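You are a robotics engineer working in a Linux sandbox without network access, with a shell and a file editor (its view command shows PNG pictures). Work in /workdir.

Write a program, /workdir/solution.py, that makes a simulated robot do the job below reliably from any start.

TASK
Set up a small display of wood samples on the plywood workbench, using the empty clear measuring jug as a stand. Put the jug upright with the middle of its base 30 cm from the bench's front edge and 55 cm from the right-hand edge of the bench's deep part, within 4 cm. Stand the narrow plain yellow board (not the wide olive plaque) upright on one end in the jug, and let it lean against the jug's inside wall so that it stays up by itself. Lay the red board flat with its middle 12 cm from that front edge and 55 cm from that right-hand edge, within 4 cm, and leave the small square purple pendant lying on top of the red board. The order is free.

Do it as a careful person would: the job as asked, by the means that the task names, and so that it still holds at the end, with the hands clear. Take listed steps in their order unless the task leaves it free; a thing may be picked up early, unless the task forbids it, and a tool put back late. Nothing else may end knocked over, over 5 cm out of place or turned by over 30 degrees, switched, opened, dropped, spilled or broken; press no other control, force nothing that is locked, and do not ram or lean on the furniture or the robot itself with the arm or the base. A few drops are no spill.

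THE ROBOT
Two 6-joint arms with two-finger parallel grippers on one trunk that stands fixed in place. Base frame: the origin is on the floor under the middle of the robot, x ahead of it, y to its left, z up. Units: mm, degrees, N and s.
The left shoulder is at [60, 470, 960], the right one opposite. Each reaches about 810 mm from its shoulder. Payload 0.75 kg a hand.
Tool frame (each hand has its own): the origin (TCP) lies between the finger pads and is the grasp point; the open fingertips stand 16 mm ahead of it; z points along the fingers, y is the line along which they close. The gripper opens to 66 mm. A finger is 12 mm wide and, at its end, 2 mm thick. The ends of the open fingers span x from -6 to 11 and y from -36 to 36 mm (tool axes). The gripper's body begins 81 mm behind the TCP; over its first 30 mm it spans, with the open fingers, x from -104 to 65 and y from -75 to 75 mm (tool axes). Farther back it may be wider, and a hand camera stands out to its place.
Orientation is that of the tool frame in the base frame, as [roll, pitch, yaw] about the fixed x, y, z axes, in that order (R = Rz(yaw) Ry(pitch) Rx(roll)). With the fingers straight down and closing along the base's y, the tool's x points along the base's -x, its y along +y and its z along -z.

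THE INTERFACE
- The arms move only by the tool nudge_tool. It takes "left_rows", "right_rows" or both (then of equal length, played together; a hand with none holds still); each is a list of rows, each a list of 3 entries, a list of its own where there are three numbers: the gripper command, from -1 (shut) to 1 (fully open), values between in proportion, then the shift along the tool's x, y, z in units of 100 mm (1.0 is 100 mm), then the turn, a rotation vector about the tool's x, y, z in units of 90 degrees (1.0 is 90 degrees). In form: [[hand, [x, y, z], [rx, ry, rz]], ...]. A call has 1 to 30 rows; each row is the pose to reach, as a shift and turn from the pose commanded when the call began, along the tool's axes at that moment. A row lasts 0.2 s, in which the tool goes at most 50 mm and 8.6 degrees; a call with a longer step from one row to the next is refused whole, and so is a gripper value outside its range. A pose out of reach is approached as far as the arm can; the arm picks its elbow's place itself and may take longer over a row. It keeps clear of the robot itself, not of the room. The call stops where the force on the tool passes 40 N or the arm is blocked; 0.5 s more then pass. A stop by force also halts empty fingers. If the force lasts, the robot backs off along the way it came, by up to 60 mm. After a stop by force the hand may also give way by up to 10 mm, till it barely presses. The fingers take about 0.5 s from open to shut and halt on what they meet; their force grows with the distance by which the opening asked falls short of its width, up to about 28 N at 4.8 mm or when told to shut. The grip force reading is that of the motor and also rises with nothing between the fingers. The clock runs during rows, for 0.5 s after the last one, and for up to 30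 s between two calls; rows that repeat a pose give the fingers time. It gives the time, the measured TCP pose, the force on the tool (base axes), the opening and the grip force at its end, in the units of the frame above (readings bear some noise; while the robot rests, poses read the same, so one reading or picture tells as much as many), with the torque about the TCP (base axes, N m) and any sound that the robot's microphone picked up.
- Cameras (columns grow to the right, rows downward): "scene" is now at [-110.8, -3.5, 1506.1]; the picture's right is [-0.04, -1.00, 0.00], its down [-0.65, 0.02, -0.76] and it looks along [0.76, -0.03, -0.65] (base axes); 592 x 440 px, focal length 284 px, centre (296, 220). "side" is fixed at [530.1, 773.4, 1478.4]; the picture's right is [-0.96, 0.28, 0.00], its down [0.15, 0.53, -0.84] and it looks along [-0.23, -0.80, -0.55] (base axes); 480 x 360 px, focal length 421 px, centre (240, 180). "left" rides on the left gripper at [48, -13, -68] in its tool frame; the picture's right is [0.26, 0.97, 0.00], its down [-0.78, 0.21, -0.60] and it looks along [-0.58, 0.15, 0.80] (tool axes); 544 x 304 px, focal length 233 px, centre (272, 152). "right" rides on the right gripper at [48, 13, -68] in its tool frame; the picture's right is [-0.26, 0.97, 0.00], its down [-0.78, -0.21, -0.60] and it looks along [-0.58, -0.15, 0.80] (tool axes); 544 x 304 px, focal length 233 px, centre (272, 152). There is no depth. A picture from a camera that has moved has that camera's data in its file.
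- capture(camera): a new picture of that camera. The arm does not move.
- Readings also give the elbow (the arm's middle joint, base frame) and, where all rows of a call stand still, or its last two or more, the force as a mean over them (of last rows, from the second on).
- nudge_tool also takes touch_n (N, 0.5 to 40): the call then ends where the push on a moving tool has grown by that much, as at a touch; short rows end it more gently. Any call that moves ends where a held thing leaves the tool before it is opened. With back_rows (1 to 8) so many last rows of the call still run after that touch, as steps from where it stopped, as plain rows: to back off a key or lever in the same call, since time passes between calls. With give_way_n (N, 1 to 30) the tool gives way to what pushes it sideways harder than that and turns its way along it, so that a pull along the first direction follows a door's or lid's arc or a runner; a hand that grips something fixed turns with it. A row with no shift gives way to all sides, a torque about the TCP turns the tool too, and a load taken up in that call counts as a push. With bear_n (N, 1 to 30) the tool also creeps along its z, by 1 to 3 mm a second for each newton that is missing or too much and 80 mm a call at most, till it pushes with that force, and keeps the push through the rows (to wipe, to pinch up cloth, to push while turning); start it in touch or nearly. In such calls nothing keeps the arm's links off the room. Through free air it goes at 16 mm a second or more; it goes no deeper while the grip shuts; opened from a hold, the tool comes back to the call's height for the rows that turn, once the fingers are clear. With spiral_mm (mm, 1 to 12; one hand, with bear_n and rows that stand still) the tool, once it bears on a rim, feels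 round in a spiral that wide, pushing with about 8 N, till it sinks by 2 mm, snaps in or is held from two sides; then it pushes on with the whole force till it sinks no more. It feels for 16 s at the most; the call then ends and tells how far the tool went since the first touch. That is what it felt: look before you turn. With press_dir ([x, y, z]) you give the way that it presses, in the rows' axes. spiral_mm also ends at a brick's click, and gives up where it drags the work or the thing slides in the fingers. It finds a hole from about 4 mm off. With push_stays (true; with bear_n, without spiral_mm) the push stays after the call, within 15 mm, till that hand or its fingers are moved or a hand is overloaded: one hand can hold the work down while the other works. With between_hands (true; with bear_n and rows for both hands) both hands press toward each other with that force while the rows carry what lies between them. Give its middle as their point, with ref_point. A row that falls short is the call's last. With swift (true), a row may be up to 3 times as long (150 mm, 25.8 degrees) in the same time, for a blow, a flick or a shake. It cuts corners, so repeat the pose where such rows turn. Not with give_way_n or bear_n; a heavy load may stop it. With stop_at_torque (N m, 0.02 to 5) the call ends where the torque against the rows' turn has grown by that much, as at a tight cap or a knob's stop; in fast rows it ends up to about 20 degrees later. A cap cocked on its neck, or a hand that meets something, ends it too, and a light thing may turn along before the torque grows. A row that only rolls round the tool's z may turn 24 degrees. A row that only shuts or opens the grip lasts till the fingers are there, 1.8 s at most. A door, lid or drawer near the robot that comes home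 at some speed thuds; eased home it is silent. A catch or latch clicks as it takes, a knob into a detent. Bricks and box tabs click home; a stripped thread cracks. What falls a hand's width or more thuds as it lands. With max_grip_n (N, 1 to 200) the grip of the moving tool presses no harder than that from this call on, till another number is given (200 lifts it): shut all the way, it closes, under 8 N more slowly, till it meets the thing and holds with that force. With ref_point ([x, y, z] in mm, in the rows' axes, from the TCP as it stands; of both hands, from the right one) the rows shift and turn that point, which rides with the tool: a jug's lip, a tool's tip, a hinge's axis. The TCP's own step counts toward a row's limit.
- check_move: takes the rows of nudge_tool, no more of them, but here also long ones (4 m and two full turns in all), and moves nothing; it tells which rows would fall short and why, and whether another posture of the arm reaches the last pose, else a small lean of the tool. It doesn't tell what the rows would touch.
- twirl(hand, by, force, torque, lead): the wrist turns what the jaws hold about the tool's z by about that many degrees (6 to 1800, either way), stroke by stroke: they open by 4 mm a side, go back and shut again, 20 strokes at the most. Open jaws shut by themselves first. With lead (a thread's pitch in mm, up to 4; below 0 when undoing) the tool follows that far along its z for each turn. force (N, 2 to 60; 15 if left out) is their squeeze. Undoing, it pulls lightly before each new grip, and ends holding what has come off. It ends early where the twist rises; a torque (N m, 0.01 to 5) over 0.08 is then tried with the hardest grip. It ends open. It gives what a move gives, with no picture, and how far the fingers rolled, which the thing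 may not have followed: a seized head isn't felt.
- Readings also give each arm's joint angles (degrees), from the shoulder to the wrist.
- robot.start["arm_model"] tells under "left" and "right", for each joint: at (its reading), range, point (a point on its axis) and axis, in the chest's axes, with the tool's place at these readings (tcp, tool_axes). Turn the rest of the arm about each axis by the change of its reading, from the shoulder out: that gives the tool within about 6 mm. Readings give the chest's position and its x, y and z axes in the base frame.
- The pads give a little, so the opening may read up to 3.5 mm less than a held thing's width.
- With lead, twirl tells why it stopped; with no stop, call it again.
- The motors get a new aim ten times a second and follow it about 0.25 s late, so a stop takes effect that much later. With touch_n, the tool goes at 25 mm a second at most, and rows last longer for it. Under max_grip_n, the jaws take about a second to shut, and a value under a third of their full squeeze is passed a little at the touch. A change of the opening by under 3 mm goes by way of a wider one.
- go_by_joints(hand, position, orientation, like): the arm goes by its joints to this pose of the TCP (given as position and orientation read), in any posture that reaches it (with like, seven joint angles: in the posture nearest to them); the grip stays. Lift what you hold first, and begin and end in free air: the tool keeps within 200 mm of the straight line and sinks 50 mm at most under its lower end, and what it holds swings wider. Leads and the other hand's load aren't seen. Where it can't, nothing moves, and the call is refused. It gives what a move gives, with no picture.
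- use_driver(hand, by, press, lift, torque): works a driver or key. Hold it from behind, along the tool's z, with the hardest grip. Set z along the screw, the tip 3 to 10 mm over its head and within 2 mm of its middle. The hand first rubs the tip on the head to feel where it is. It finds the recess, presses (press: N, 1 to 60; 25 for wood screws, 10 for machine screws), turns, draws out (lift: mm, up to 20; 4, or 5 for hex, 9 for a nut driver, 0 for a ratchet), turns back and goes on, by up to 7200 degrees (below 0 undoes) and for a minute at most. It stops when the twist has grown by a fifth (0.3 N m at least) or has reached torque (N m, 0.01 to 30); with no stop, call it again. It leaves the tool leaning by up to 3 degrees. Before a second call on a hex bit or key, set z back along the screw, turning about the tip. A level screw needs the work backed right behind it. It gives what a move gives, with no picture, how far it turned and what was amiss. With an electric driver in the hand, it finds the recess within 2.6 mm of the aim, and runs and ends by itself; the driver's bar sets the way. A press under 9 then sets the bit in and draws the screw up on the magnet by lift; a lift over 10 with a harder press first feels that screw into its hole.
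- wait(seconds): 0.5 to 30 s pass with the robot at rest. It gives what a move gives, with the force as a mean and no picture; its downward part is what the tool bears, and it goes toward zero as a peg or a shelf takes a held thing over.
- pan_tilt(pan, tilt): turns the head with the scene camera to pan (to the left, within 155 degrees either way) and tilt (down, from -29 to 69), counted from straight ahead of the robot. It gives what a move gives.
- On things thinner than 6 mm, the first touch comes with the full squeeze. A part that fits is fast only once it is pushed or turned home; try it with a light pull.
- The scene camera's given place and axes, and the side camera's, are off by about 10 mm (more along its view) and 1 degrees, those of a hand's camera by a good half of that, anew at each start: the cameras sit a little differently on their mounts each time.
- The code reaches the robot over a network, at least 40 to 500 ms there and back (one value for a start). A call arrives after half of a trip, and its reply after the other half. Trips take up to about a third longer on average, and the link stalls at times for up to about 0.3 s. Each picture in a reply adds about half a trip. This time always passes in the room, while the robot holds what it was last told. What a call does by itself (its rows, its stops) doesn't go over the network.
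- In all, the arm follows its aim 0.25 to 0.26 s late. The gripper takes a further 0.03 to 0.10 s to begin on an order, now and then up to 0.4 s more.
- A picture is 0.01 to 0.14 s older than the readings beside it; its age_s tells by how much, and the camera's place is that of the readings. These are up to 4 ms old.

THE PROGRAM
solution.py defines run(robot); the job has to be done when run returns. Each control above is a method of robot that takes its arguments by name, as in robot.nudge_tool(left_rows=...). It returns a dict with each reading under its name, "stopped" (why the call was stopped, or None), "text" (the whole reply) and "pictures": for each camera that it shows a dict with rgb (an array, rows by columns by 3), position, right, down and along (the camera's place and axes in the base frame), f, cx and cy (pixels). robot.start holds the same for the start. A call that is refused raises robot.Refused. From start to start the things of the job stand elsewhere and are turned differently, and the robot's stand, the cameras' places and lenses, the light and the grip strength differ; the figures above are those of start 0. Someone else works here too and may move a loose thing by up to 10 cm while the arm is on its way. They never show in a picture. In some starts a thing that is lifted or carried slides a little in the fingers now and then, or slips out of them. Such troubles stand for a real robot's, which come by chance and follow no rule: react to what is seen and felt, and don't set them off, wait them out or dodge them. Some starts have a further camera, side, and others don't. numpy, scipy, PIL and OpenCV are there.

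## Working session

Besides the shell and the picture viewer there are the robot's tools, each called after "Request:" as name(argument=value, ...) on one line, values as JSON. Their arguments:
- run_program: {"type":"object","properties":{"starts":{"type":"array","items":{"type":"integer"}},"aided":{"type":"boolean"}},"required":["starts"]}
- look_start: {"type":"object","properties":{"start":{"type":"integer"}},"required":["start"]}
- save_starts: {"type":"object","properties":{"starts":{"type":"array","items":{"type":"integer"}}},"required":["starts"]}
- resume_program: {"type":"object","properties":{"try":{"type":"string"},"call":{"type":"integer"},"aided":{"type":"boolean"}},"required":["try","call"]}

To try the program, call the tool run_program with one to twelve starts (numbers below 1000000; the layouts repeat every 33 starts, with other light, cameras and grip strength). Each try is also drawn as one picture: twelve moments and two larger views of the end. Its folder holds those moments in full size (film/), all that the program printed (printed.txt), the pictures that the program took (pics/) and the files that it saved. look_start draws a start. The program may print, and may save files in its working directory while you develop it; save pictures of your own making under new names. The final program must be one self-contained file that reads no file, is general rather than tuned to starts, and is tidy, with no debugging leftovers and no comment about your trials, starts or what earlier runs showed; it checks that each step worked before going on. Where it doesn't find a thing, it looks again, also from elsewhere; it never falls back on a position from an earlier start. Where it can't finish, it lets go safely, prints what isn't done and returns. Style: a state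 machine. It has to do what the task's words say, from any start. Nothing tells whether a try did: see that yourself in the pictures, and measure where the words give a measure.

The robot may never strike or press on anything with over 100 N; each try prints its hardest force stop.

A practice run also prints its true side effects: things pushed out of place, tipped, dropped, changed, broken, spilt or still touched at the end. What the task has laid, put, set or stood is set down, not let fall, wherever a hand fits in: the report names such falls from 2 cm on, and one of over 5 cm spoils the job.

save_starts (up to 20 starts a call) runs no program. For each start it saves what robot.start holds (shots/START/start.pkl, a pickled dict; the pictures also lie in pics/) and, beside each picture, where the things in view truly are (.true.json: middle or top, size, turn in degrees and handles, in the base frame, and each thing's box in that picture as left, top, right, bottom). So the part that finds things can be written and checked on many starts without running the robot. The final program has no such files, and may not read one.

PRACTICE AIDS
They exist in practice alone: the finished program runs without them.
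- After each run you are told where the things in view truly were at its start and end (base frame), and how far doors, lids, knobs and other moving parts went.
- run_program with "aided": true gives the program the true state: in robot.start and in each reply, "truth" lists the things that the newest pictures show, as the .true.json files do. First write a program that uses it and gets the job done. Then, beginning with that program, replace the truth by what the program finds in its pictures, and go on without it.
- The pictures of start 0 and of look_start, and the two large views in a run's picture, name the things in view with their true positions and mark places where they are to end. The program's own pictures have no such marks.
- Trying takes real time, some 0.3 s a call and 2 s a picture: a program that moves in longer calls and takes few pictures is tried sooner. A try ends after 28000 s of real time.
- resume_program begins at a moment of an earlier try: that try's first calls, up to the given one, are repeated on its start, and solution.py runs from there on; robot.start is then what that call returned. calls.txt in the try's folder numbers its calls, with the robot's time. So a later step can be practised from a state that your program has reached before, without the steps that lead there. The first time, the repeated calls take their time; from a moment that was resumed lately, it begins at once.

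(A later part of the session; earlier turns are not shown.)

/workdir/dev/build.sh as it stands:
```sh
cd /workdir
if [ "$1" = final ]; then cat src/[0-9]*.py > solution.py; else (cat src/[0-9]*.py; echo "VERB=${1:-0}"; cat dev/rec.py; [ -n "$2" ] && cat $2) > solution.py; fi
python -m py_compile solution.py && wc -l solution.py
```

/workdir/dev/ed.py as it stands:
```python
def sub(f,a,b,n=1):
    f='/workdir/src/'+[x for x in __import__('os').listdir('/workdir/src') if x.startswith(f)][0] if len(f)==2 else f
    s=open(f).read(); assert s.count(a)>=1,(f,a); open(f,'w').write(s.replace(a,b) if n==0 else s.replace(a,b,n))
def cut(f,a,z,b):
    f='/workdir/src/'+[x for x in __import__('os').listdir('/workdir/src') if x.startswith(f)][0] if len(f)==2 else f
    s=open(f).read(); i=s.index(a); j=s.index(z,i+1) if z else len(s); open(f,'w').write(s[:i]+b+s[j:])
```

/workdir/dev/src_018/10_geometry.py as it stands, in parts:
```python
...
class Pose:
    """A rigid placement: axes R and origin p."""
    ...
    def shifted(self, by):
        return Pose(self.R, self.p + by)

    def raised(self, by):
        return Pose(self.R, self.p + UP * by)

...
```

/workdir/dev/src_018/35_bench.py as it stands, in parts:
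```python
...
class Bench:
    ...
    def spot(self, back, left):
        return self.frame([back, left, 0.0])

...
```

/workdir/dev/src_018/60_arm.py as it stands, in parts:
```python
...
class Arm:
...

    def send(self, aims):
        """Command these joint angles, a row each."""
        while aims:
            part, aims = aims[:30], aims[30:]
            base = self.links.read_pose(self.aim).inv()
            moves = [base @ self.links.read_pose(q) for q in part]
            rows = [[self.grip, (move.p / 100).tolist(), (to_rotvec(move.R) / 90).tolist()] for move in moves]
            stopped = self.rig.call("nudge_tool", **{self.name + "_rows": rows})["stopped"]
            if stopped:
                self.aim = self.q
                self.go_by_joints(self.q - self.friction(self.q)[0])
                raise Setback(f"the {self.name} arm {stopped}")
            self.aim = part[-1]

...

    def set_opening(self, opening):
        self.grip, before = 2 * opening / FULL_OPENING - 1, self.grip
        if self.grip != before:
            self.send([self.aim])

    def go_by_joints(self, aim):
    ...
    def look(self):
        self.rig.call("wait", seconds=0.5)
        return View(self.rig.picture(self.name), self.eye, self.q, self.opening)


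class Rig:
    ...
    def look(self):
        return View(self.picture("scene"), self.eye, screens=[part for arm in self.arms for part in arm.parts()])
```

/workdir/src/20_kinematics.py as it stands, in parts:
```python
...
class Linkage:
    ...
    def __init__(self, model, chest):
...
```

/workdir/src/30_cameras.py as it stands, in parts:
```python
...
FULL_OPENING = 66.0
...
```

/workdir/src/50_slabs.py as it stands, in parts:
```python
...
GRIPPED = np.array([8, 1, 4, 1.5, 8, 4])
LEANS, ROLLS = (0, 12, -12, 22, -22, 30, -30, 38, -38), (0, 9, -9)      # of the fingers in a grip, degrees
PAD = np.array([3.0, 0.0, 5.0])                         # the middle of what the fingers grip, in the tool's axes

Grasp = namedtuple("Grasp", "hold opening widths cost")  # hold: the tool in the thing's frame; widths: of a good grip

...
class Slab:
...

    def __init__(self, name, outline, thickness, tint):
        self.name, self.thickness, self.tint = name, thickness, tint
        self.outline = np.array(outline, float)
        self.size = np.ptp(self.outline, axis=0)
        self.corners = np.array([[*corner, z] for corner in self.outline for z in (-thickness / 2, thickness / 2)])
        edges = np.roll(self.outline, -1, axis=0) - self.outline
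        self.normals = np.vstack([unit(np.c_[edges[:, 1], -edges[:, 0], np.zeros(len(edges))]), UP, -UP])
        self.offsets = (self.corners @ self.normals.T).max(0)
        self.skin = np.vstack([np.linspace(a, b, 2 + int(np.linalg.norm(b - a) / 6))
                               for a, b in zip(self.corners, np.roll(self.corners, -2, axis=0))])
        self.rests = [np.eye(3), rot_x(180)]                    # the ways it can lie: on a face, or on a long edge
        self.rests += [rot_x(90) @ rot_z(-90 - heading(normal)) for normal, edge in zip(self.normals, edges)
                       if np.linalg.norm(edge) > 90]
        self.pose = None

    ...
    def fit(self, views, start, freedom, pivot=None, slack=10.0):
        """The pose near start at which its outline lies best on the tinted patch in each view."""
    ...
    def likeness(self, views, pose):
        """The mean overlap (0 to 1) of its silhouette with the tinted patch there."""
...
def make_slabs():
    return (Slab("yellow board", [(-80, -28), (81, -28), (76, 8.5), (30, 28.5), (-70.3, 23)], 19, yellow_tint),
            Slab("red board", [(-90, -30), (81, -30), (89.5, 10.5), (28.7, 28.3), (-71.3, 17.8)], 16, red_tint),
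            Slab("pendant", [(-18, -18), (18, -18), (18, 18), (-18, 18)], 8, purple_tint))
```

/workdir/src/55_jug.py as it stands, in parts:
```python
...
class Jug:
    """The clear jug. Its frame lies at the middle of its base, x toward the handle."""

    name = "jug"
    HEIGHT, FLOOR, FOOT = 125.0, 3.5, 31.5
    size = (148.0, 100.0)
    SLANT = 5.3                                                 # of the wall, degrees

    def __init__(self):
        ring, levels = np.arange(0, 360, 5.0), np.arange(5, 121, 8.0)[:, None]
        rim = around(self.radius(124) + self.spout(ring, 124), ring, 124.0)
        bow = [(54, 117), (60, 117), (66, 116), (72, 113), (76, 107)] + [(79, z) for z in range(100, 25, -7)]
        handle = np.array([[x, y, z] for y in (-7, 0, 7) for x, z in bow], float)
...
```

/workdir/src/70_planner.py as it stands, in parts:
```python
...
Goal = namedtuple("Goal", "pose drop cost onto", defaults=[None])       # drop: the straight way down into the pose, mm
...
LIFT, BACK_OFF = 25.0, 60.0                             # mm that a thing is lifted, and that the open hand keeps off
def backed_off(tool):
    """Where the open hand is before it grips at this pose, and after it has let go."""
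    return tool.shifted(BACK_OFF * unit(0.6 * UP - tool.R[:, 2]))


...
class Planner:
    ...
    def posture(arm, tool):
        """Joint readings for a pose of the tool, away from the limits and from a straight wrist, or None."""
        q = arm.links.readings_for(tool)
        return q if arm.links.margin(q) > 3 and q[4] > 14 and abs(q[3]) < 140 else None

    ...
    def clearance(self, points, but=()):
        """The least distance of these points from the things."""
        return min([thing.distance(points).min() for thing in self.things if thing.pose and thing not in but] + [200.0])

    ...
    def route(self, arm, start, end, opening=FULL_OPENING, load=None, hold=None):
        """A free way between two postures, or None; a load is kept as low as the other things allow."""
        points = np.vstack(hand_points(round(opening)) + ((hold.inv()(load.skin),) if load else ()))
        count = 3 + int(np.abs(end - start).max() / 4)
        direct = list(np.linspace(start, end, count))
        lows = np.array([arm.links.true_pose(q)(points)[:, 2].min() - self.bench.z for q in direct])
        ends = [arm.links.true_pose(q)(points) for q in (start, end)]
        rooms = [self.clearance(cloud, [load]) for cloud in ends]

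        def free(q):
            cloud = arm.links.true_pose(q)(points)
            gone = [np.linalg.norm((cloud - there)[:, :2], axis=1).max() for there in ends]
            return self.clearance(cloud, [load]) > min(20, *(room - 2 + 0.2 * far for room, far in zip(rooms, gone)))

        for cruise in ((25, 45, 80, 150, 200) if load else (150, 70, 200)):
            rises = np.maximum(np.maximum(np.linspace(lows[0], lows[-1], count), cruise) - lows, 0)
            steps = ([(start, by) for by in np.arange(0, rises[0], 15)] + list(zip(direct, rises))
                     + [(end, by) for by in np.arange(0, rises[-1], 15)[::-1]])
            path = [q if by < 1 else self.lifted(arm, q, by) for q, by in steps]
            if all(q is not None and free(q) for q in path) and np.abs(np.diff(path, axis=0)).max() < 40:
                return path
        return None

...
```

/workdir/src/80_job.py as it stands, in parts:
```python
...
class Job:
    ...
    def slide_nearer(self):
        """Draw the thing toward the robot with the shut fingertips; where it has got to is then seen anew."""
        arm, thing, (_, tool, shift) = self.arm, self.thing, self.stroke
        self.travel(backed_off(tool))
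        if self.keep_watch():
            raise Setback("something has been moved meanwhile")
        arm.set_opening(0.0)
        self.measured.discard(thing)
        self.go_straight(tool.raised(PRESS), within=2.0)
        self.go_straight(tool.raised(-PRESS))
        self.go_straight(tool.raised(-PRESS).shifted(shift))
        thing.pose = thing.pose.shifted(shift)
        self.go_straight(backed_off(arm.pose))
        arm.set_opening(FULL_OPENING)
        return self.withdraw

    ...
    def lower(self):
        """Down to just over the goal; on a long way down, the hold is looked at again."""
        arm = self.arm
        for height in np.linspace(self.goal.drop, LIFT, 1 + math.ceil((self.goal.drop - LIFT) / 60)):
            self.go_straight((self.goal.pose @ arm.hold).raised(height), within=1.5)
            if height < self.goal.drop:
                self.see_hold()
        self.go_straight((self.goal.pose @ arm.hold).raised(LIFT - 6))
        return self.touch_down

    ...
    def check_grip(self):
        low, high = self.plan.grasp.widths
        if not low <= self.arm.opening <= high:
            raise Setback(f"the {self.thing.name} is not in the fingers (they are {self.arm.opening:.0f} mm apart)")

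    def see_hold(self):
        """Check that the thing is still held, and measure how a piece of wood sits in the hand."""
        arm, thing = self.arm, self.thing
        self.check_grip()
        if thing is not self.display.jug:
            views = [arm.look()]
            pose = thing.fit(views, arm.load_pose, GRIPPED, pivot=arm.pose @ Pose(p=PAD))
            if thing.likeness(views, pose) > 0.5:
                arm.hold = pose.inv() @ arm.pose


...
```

```bash
cd /workdir; cat src/10_geo* src/30_cam* src/35_bench*; ls runs | tail -20
```

```text
# ---------------------------------------------------------------- geometry

UP = np.array([0.0, 0.0, 1.0])
FINGERS_DOWN = np.diag([-1.0, 1.0, -1.0])


def rot_x(degrees):
    c, s = math.cos(math.radians(degrees)), math.sin(math.radians(degrees))
    return np.array([[1, 0, 0], [0, c, -s], [0, s, c]])


def rot_y(degrees):
    c, s = math.cos(math.radians(degrees)), math.sin(math.radians(degrees))
    return np.array([[c, 0, s], [0, 1, 0], [-s, 0, c]])


def rot_z(degrees):
    c, s = math.cos(math.radians(degrees)), math.sin(math.radians(degrees))
    return np.array([[c, -s, 0], [s, c, 0], [0, 0, 1]])


def from_rotvec(degrees):
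    return cv2.Rodrigues(np.radians(np.asarray(degrees, float)))[0]


def to_rotvec(matrix):
    return Rotation.from_matrix(matrix).as_rotvec(degrees=True)


def unit(v):
    return v / np.maximum(np.linalg.norm(v, axis=-1, keepdims=True), 1e-9)


def heading(v):
    return math.degrees(math.atan2(v[1], v[0]))


def wrap(degrees, period=360.0):
    return (degrees + period / 2) % period - period / 2


def ramp(value, zero, one):
    return np.clip((value - zero) / (one - zero), 0, 1)


def blur(image, sigma):
    return cv2.GaussianBlur(image, (0, 0), sigma)


def sample(image, pixels):
    """Bilinear values of a one-channel image at (column, row) places."""
    return map_coordinates(image, [pixels[..., 1], pixels[..., 0]], order=1, mode="nearest")


class Pose:
    """A rigid placement: axes R and origin p."""

    def __init__(self, R=np.eye(3), p=(0, 0, 0)):
        self.R, self.p = np.array(R, float), np.array(p, float)

    def __matmul__(self, other):
        return Pose(self.R @ other.R, self.p + self.R @ other.p)

    def __call__(self, points):
        return np.asarray(points) @ self.R.T + self.p

    def inv(self):
        return Pose(self.R.T, -self.R.T @ self.p)

    def shifted(self, by):
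        return Pose(self.R, self.p + by)

    def raised(self, by):
        return Pose(self.R, self.p + UP * by)

    def nudged(self, change):
        """Shifted and turned along its own axes by (x, y, z, rx, ry, rz)."""
        return self @ Pose(from_rotvec(change[3:]), change[:3])

    def swung(self, pivot, change):
        """Carried along with a pivot that is nudged."""
        return pivot.nudged(change) @ pivot.inv() @ self

    def toward(self, other, share):
        return Pose(self.R @ from_rotvec(share * to_rotvec(self.R.T @ other.R)),
                    self.p + share * (other.p - self.p))

    def gap(self, other):
        """Distance and angle to another pose."""
        cosine = (np.trace(self.R.T @ other.R) - 1) / 2
        return np.linalg.norm(self.p - other.p), math.degrees(math.acos(min(1.0, max(-1.0, cosine))))


class Camera:
    """A pinhole camera; the pose's axes are the picture's right, its down and the line of sight."""

    def __init__(self, pose, f, centre):
        self.pose, self.f, self.centre = pose, f, centre

    def depth(self, points):
        return (points - self.pose.p) @ self.pose.R[:, 2]

    def project(self, points):
        local = (points - self.pose.p) @ self.pose.R
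        return self.centre + self.f * local[..., :2] / np.maximum(local[..., 2:], 1.0)

    def rays(self, pixels):
        slope = (pixels - self.centre) / self.f
        return np.concatenate([slope, np.ones_like(slope[..., :1])], -1) @ self.pose.R.T

    def on_level(self, pixels, z):
        """Where the pixels' rays meet the level plane at height z."""
        rays = self.rays(pixels)
        return self.pose.p + rays * (z - self.pose.p[2]) / np.minimum(rays[..., 2:], -1e-3)

# ---------------------------------------------------------------- cameras and pictures

# Outline of a finger as its hand's camera sees it (tool axes, fingers 66 mm apart): a point of the back's edge,
# the tip's outer corner and two inner ones, a point of the pad's edge.
FINGER_OUTLINE = np.array([[15.6, 47.55, -15], [9.1, 34.92, 16], [9.1, 32.68, 16], [-0.5, 32.68, 16],
                           [-11.5, 35.66, -15]])
FULL_OPENING = 66.0


def stated_pose(picture):
    axes = np.array([picture["right"], picture["down"], picture["along"]], float).T
    return Pose(Rotation.from_matrix(axes).as_matrix(), picture["position"])


def find_edges(image, pixels, normals, reach):
    """Along each normal, the place of the image's steepest rise within reach, and that rise per pixel."""
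    steps = np.arange(-reach - 1, reach + 1.01, 0.5)
    profile = sample(image, pixels[:, None] + steps[None, :, None] * normals[:, None])
    rise = profile[:, 2:] - profile[:, :-2]
    rows, peak = np.arange(len(pixels)), rise[:, 1:-1].argmax(1) + 1
    before, top, after = rise[rows, peak - 1], rise[rows, peak], rise[rows, peak + 1]
    fine = np.clip(0.5 * (before - after) / np.minimum(before - 2 * top + after, -1e-9), -1, 1)
    return pixels + normals * (steps[peak + 1] + 0.5 * fine)[:, None], top


class Eye:
    """One camera of the robot, with the error of its mount as calibrated."""

    def __init__(self, picture, links=None, tool=None):
        self.f, self.centre = picture["f"], np.array([picture["cx"], picture["cy"]]) - 0.5
        self.links = links
        self.mount = tool.inv() @ stated_pose(picture) if links else None
        self.errors = np.zeros(6)
        self.spread = np.array([4, 4, 6, 0.5, 0.5, 0.5] if links else [8, 8, 14, 0.8, 0.8, 0.8], float)
        self.finger_edges = None
        self.wood = None                        # the bench's colour in this camera

    def in_tool(self):
        return Camera(self.mount.nudged(self.errors), self.f, self.centre)

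    def finger_points(self):
        """Pixels along the outline of the open fingertips, and its outward normals."""
        camera, pixels, normals = self.in_tool(), [], []
        for side in (1, -1):
            corner = camera.project(FINGER_OUTLINE * [1, side, 1])
            for a, b, shares in ((0, 1, np.linspace(0.05, 0.95, 14)), (2, 3, np.linspace(0.15, 0.85, 6)),
                                 (3, 4, np.linspace(0.05, 0.95, 14))):
                along = corner[b] - corner[a]
                normal = unit(np.array([along[1], -along[0]]))
                normal *= np.sign(normal @ (corner[a] - corner[[0, 1, 3, 4]].mean(0)))
                pixels.append(corner[a] + shares[:, None] * along)
                normals.append(np.tile(normal, (len(shares), 1)))
        return np.vstack(pixels), np.vstack(normals)

    def finger_mask(self, shape, opening):
        """The two wedges of a picture that the fingers may hide."""
        mask = np.zeros(shape, np.uint8)
        for side in (1, -1):
            corner = self.in_tool().project((FINGER_OUTLINE - [0, (FULL_OPENING - opening) / 2, 0]) * [1, side, 1])
            wedge = [corner[1] + 2000 * unit(corner[0] - corner[1]), *corner[1:4],
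                     corner[3] + 2000 * unit(corner[4] - corner[3])]
            cv2.fillPoly(mask, [np.round(wedge).astype(np.int32)], 1)
        return cv2.dilate(mask, np.ones((9, 9)))

    def finger_misfit(self):
        found, normals, good = self.finger_edges
        return ((self.finger_points()[0] - found) * normals).sum(1)[good]

    def fit_mount(self, images):
        """Find the mount's error from the dark, open fingers in pictures of the bright bench."""
        red = blur(np.median([image[..., 0] for image in images], axis=0).astype(np.float32), 0.7)
        coarse = blur(np.minimum(red, 110), 2)
        shifts = np.mgrid[-44:45:2, -44:45:2].reshape(2, -1).T[:, None]
        tries = []
        for ahead in range(-15, 16, 5):
            self.errors = np.array([0, 0, ahead, 0, 0, 0.0])
            pixels, normals = self.finger_points()
            outside, inside = (sample(coarse, pixels + shifts + by * normals).mean(1) for by in (4, -4))
            contrast = outside - inside
            tries.append((contrast.max(), pixels + shifts[contrast.argmax()], normals))
        _, pixels, normals = max(tries, key=lambda entry: entry[0])
        self.finger_edges = pixels, normals, np.ones(len(pixels), bool)

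        def misfit(errors):
            self.errors = errors
            return np.r_[self.finger_misfit(), 0.5 * errors / self.spread]

        for reach in (8, 4, 3, None):
            self.errors = least_squares(misfit, self.errors, loss="cauchy", f_scale=(reach or 3) / 6).x
            if reach:
                pixels, normals = self.finger_points()
                found, rise = find_edges(red, pixels, normals, reach)
                self.finger_edges = found, normals, rise > 6
        return (np.abs(self.finger_misfit()) < 0.8).sum() > 0.6 * len(pixels)


class View:
    """A picture, with what is needed to tell where it was taken from."""

    def __init__(self, picture, eye, q=None, opening=FULL_OPENING, screens=()):
        self.rgb = np.asarray(picture["rgb"])[..., :3]
        self.eye, self.q, self.opening = eye, q, opening
        self.screens = screens                                  # convex bodies in front of the scene, as points
        self.stated = stated_pose(picture)
        self.size = np.array(self.rgb.shape[1::-1])
        self.smooth = blur(self.rgb.astype(np.float32), 0.7) + 2
        self.errors = np.zeros(6 if eye.links else 0)           # of this one reading of the joints
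        self.spread = np.full(len(self.errors), 0.08)

    def camera(self):
        eye = self.eye
        pose = eye.links.true_pose(self.q + self.errors) @ eye.mount if eye.links else self.stated
        return Camera(pose.nudged(eye.errors), eye.f, eye.centre)

    def within(self, pixels, border=3):
        return ((pixels >= border) & (pixels < self.size - 1 - border)).all(-1)

    def silhouette(self, points):
        """1 where the convex body with these points shows in the picture."""
        mask = np.zeros(self.rgb.shape[:2], np.uint8)
        pixels = np.round(16 * np.clip(self.camera().project(points), -9999, 9999)).astype(np.int32)
        return cv2.fillConvexPoly(mask, cv2.convexHull(pixels), 1, shift=4)

    @cached_property
    def clear(self):
        """1 where no part of the robot is in the way."""
        shape = self.rgb.shape[:2]
        masks = [self.eye.finger_mask(shape, self.opening) if self.eye.links else np.zeros(shape, np.uint8)]
        return 1 - np.max(masks + [self.silhouette(points) for points in self.screens], axis=0).astype(np.float32)

    @cached_property
    def tones(self):
        """How much redder and bluer, against its green, and how much brighter than the bench each pixel is (logs)."""
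        r, g, b = np.moveaxis(np.log((self.smooth + 4) / (self.eye.wood + 4)), -1, 0)
        return r - g, b - g, g

    def shows(self, points):
        """Which of these points are in the picture and not behind a part of the robot."""
        camera = self.camera()
        pixels = camera.project(points)
        return self.within(pixels) & (camera.depth(points) > 20) & (sample(self.clear, pixels) > 0.99)

    def apart(self, a, b):
        """How far two points lie from each other across the line of sight."""
        return np.linalg.norm(np.cross(a - b, unit(a - self.camera().pose.p)))

    def from_above(self, image, grid):
        """An image of this view laid onto a grid of points, and where it is known."""
        camera = self.camera()
        pixels = camera.project(grid).astype(np.float32)
        known = (cv2.remap(self.clear, pixels, None, cv2.INTER_LINEAR) > 0.99) & (camera.depth(grid) > 20)
        return cv2.remap(image, pixels, None, cv2.INTER_LINEAR), known.astype(np.float32)

# ---------------------------------------------------------------- the bench

class Bench:
    """The bench top. Its frame lies at the front right corner of the deep part: x to the back, y to the left."""

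    def __init__(self, corner, turn):
        self.corner, self.turn, self.z = np.array(corner, float), turn, BENCH_HEIGHT

    @property
    def frame(self):
        return Pose(rot_z(self.turn), [*self.corner, self.z])

    def spot(self, back, left):
        return self.frame([back, left, 0.0])

    def grid(self, cell, inset, depth, length):
        back, left = np.meshgrid(np.arange(inset, depth, cell), np.arange(inset, length, cell), indexing="ij")
        return self.frame(np.dstack([back, left, np.zeros_like(back)]))

    def bears(self, points, inset=0.0):
        """Which points lie over the front of the bench top, where the things of the job are."""
        back, left, _ = np.moveaxis(self.frame.inv()(points), -1, 0)
        return (back > inset) & (back < 500 - inset) & (left > inset) & (left < 1250 - inset)

    def colour(self, views):
        """The median colour of the deep part in these pictures."""
        points = self.grid(10, inset=20, depth=360, length=900).reshape(-1, 3)
        pixels = [view.camera().project(points[view.shows(points)]).astype(int) for view in views]
        return np.median(np.vstack([view.smooth[at[:, 1], at[:, 0]] for view, at in zip(views, pixels)]), axis=0)

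    @classmethod
    def find(cls, view, z):
        """The two square edges at which bright wood ends, or None."""
        camera, cell = view.camera(), 3.0
        red, _, blue = np.moveaxis(view.smooth, -1, 0)
        usual = np.median(red[(red > 90) & (red > 1.1 * blue)])
        wood = ramp(red / usual, 0.35, 0.65) * ramp(red / blue, 1.03, 1.11)
        xs, ys = np.arange(100, 900, cell), np.arange(-900, 600, cell)
        flat = np.stack(np.broadcast_arrays(xs[:, None], ys, z), -1)

        def plan(turn):
            pixels = camera.project(flat @ rot_z(turn).T)
            return cv2.remap(wood, pixels.astype(np.float32), None, cv2.INTER_LINEAR)

        def edge(profile, places):
            """Where a long run of wood begins, and how clearly."""
            total = np.cumsum(profile)
            at = np.arange(4, len(profile) - 40)
            score = (total[at + 4] - 2 * total[at] + total[at - 4]) / 4 * (total[at + 40] - total[at]) / 40
            return score.max(), places[at[score.argmax()]] + cell / 2

        middle = np.abs(ys) < 330
        fronts = [(*edge(plan(turn)[:, middle].mean(1), xs), turn) for turn in np.arange(-20, 20.1, 0.5)]
        clear, front, turn = max(fronts)
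        clear_too, right = edge(plan(turn)[(xs > front + 20) & (xs < front + 260)].mean(0), ys)
        if min(clear, clear_too) < 0.3:
            return None
        bench = cls((rot_z(turn) @ [front, right, 0])[:2], turn)
        bench.z = z
        return bench
020_start3
020_start33
020_start35
020_start52
021_start10
021_start3
021_start7
021_start8
022_start16
022_start2
022_start3
022_start7
023_start42
023_start43
023_start44
023_start45
023_start46
023_start47
023_start48
023_start49
```

```bash
cd /workdir; cat runs/023_start42/printed.txt; echo; cat runs/023_start46/printed.txt; grep -n "LIFT" src/*.py | cut -c1-170
```

```text
  85 jug r [83, 0, 103] -> [527, -41, 900]
  131 yel l [-65, -2, 7] -> [514, -36, 983]
  202 red r [2, -2, 12] -> [347, -40, 908]
  249 pen l [0, 5, 14] -> [348, -42, 920]
   STOP 270 stopped in row 13 (left hand): the held thing left the tool; the commanded pose is now the measured one [50.6, 25.6, 0.0, 76.0, 8.5, 63.8, 148.1]
carry: the left arm stopped in row 13 (left hand): the held thing left the tool; the commanded pose is now the measured one
[271 t625] recover pendant
   track pendant 279 head 0.86 shift 52 vis 1.00 [380, 83, 904] yaw 72 TRUE [378.0, 87.0, 904.0] yaw 117.0 tilt 180
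   watch: moved 279 ['pendant']
  283 pen l [0, -1, 17] -> [348, -42, 920]
The display is set up.
END calls 332 t 765.3 setbacks 1 cpu 160
    [526, -43, 900] yaw -91 | [511, -33, 979] yaw 31 | [348, -42, 908] yaw 90 | [349, -41, 920] yaw 30

  83 jug l [-9, -48, 116] -> [533, 67, 900]
   down 123 [-5.8 -2.1 10.5] [-12.5, 10.4, -1.6]
   track jug 130 head 0.67 shift 16 vis 1.00 [540, 49, 900] yaw -62 TRUE [535.0, 45.0, 900.0] yaw -71.0 tilt 0
   watch: moved 130 ['jug']
  143 yel l [-65, -2, 8] -> [526, 51, 983]
   hold 168 0.75 w 49.7 [16.8 -0.8  3.2] [-0.5  5.5 -0.7] est [528, 51, 1135] yaw 1 up [-0.95, -0.06, -0.3] TRUE [525.0, 45.0, 1108.0] yaw -1.0 tilt 107
carry: the yellow board cannot be set down as it is held
[169 t457] recover yellow board
   hold 175 0.72 w 49.7 [15.8 -0.9  3.9] [-0.5  4.8 -0.2] est [362, 179, 934] yaw -150 TRUE [337.0, 162.0, 938.0] yaw -150.0 tilt 1
   track yellow board 190 head 0.92 shift 24 vis 1.00 [341, 163, 909] yaw -149 TRUE [337.0, 159.0, 909.0] yaw -150.0 tilt 0
   watch: moved 190 ['yellow board']
  194 yel l [-58, -2, 10] -> [552, 44, 983]
  258 red r [-23, -4, 10] -> [353, 66, 908]
  306 pen l [-3, 0, 14] -> [352, 69, 920]
   STOP 327 stopped in row 11 (left hand): the held thing left the tool; the commanded pose is now the measured one [37.9, 7.1, 0.0, 101.4, -2.1, 70.8, -111.9]
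carry: the left arm stopped in row 11 (left hand): the held thing left the tool; the commanded pose is now the measured one
[328 t794] recover pendant
  340 pen l [0, 3, 14] -> [352, 69, 920]
The display is set up.
END calls 391 t 940.7 setbacks 2 cpu 154
    [540, 50, 900] yaw -70 | [527, 43, 978] yaw 74 | [352, 69, 908] yaw 81 | [353, 70, 920] yaw 88
src/70_planner.py:8:LIFT, BACK_OFF = 25.0, 60.0                             # mm that a thing is lifted, and that the open hand keeps off
src/70_planner.py:79:        cost = grasp.cost + repeats ** 2 + self.strain(arm, tool, tool.raised(LIFT), backed_off(tool))
src/70_planner.py:80:        return cost if cost == math.inf else cost + self.crowding(tool, grasp.opening, thing, pose, LIFT)
src/70_planner.py:119:                                            self.posture(arm, tool.raised(LIFT)), bound - cost)
src/75_display.py:96:            return [Goal(Pose(rot_z(turn), bench.spot(*self.JUG_SPOT)), LIFT, (turn / 120) ** 2)
src/75_display.py:102:            return [Goal(self.flat_on(thing, bench.spot(*self.RED_SPOT), bench.turn + turn), LIFT,
src/75_display.py:105:        return [Goal(self.flat_on(thing, top, turn), LIFT, 0.0, self.red) for turn in range(0, 360, 15)]
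src/75_display.py:130:                found.append(Goal(pose, LIFT, (np.linalg.norm((pose.p - near)[:2]) / 250) ** 2 + (back / 180) ** 2))
src/80_job.py:189:        self.go_straight(arm.pose.raised(LIFT))
src/80_job.py:192:            self.goals = [Goal(thing.pose, LIFT, 0.0)]
src/80_job.py:211:        for height in np.linspace(self.goal.drop, LIFT, 1 + math.ceil((self.goal.drop - LIFT) / 60)):
src/80_job.py:215:        self.go_straight((self.goal.pose @ arm.hold).raised(LIFT - 6))
src/80_job.py:226:        if arm.pose.p[2] > level + LIFT and self.retreats < 2:
src/80_job.py:260:            self.goal = Goal(held.raised(self.bench.z - held(thing.skin)[:, 2].min()), LIFT, 0.0)
```

```bash
cd /workdir; ls runs/023_start42 runs/023_start42/film; sed -n 262,275p runs/023_start42/calls.txt | cut -c1-220; sed -n 318,330p runs/023_start46/calls.txt | cut -c1-220; grep -l "left the tool" runs/*/printed.txt
```

```text
runs/023_start42:
calls.txt
film
film.png
log.pkl
pics
printed.txt
solution.py

runs/023_start42/film:
00_0s.png
01_54s.png
02_111s.png
03_197s.png
04_271s.png
05_339s.png
06_472s.png
07_517s.png
08_574s.png
09_643s.png
10_703s.png
11_766s.png
262 611.1 s nudge_tool
263 612.1 s nudge_tool
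264 614.4 s nudge_tool
265 616.0 s nudge_tool
266 618.0 s nudge_tool
267 619.2 s wait
268 619.5 s capture
269 620.0 s capture
270 624.2 s nudge_tool
271 625.1 s go_by_joints
272 626.9 s wait
273 628.2 s nudge_tool
274 630.5 s nudge_tool
275 631.7 s nudge_tool
318 779.3 s nudge_tool
319 780.5 s nudge_tool
320 781.6 s nudge_tool
321 782.7 s nudge_tool
322 784.0 s nudge_tool
323 786.0 s nudge_tool
324 787.4 s wait
325 787.9 s capture
326 788.7 s capture
327 792.7 s nudge_tool
328 793.8 s go_by_joints
329 795.7 s wait
330 796.9 s nudge_tool
runs/006_start0/printed.txt
runs/012_start4/printed.txt
runs/015_start9/printed.txt
runs/016_start0/printed.txt
runs/016_start2/printed.txt
runs/023_start42/printed.txt
runs/023_start46/printed.txt
```

```bash
cd /workdir; cp -r src dev/src_023; cat > /tmp/e1.py <<'EOF'
exec(open('/workdir/dev/ed.py').read())
# hold: several starts
sub('80','''            views = [arm.look()]
            pose = thing.fit(views, arm.load_pose, GRIPPED, pivot=arm.pose @ Pose(p=PAD))
            if thing.likeness(views, pose) > 0.5:
''','''            views, held = [arm.look()], arm.load_pose
            poses = [thing.fit(views, held.shifted(slid * held.R[:, 0]), GRIPPED, pivot=arm.pose @ Pose(p=PAD))
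                     for slid in (0, 12, -12, 24, -24)]
            pose = max(poses, key=lambda pose: thing.likeness(views, pose))
            if thing.likeness(views, pose) > 0.5:
''')
# per-thing lift and squeeze
sub('50','''    def __init__(self, name, outline, thickness, tint):
        self.name, self.thickness, self.tint = name, thickness, tint
''','''    def __init__(self, name, outline, thickness, tint, lift=LIFT, squeeze=FULL_SQUEEZE):
        self.name, self.thickness, self.tint = name, thickness, tint
        self.lift, self.squeeze = lift, squeeze
''')
sub('50','''PAD = np.array([3.0, 0.0, 5.0])                         # the middle of what the fingers grip, in the tool's axes
''','''PAD = np.array([3.0, 0.0, 5.0])                         # the middle of what the fingers grip, in the tool's axes
LIFT, FULL_SQUEEZE = 25.0, 200.0                        # mm that a thing is carried over what is under it; N
''')
sub('50','8, purple_tint))','8, purple_tint, lift=16.0, squeeze=8.0))')
sub('55','''    name = "jug"
''','''    name, lift, squeeze = "jug", LIFT, FULL_SQUEEZE
''')
sub('70','''LIFT, BACK_OFF = 25.0, 60.0                             # mm that a thing is lifted, and that the open hand keeps off
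''','''BACK_OFF = 60.0                                         # mm that the open hand keeps off
''')
sub('70','tool.raised(LIFT), backed_off(tool))','tool.raised(thing.lift), backed_off(tool))')
sub('70','thing, pose, LIFT)','thing, pose, thing.lift)')
sub('70','self.posture(arm, tool.raised(LIFT)), bound','self.posture(arm, tool.raised(thing.lift)), bound')
sub('70','''        rooms = [self.clearance(cloud, [load]) for cloud in ends]
''','''        rooms = [self.clearance(cloud, [load]) for cloud in ends]
        lift = load.lift if load else LIFT
''')
sub('70','''            return self.clearance(cloud, [load]) > min(20, *(room - 2 + 0.2 * far for room, far in zip(rooms, gone)))
''','''            needed = min(0.8 * lift, *(room - 2 + 0.2 * far for room, far in zip(rooms, gone)))
            return self.clearance(cloud, [load]) > needed
''')
sub('70','((25, 45, 80, 150, 200) if load','((lift, lift + 20, 80, 150, 200) if load')
sub('75','bench.spot(*self.JUG_SPOT)), LIFT,','bench.spot(*self.JUG_SPOT)), thing.lift,')
sub('75','bench.turn + turn), LIFT,','bench.turn + turn), thing.lift,')
sub('75','top, turn), LIFT,','top, turn), thing.lift,')
sub('75','''                found.append(Goal(pose, LIFT, (np.linalg.norm((pose.p - near)[:2]) / 250) ** 2 + (back / 180) ** 2))
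''','''                cost = (np.linalg.norm((pose.p - near)[:2]) / 250) ** 2 + (back / 180) ** 2
                found.append(Goal(pose, thing.lift, cost))
''')
sub('80','arm.pose.raised(LIFT))','arm.pose.raised(thing.lift))')
sub('80','Goal(thing.pose, LIFT, 0.0)','Goal(thing.pose, thing.lift, 0.0)')
sub('80','''        arm = self.arm
        for height in np.linspace(self.goal.drop, LIFT, 1 + math.ceil((self.goal.drop - LIFT) / 60)):
''','''        arm, lift = self.arm, self.thing.lift
        for height in np.linspace(self.goal.drop, lift, 1 + math.ceil((self.goal.drop - lift) / 60)):
''')
sub('80','.raised(LIFT - 6))','.raised(0.75 * lift))')
sub('80','[:, 2].min()), LIFT, 0.0)','[:, 2].min()), thing.lift, 0.0)')
sub('80','''        arm.set_opening(0.0)
        self.check_grip()
''','''        arm.set_opening(0.0, thing.squeeze)
        self.check_grip()
''')
sub('60','''    def send(self, aims):
''','''    def send(self, aims, **options):
''')
sub('60','''**{self.name + "_rows": rows})''','''**{self.name + "_rows": rows}, **options)''')
sub('60','''    def set_opening(self, opening):
        self.grip, before = 2 * opening / FULL_OPENING - 1, self.grip
        if self.grip != before:
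            self.send([self.aim])
''','''    def set_opening(self, opening, squeeze=FULL_SQUEEZE):
        self.grip, before = 2 * opening / FULL_OPENING - 1, self.grip
        if self.grip != before:
            self.send([self.aim], max_grip_n=squeeze)
''')
EOF
python /tmp/e1.py; grep -n "LIFT" src/*.py | cut -c1-150; awk 'length>120{print FILENAME": "FNR}' src/*.py; bash dev/build.sh 1
```

```text
src/50_slabs.py:9:LIFT, FULL_SQUEEZE = 25.0, 200.0                        # mm that a thing is carried over what is under it; N
src/50_slabs.py:30:    def __init__(self, name, outline, thickness, tint, lift=LIFT, squeeze=FULL_SQUEEZE):
src/55_jug.py:13:    name, lift, squeeze = "jug", LIFT, FULL_SQUEEZE
src/70_planner.py:185:        lift = load.lift if load else LIFT
src/80_job.py:226:        if arm.pose.p[2] > level + LIFT and self.retreats < 2:
1925 solution.py
```

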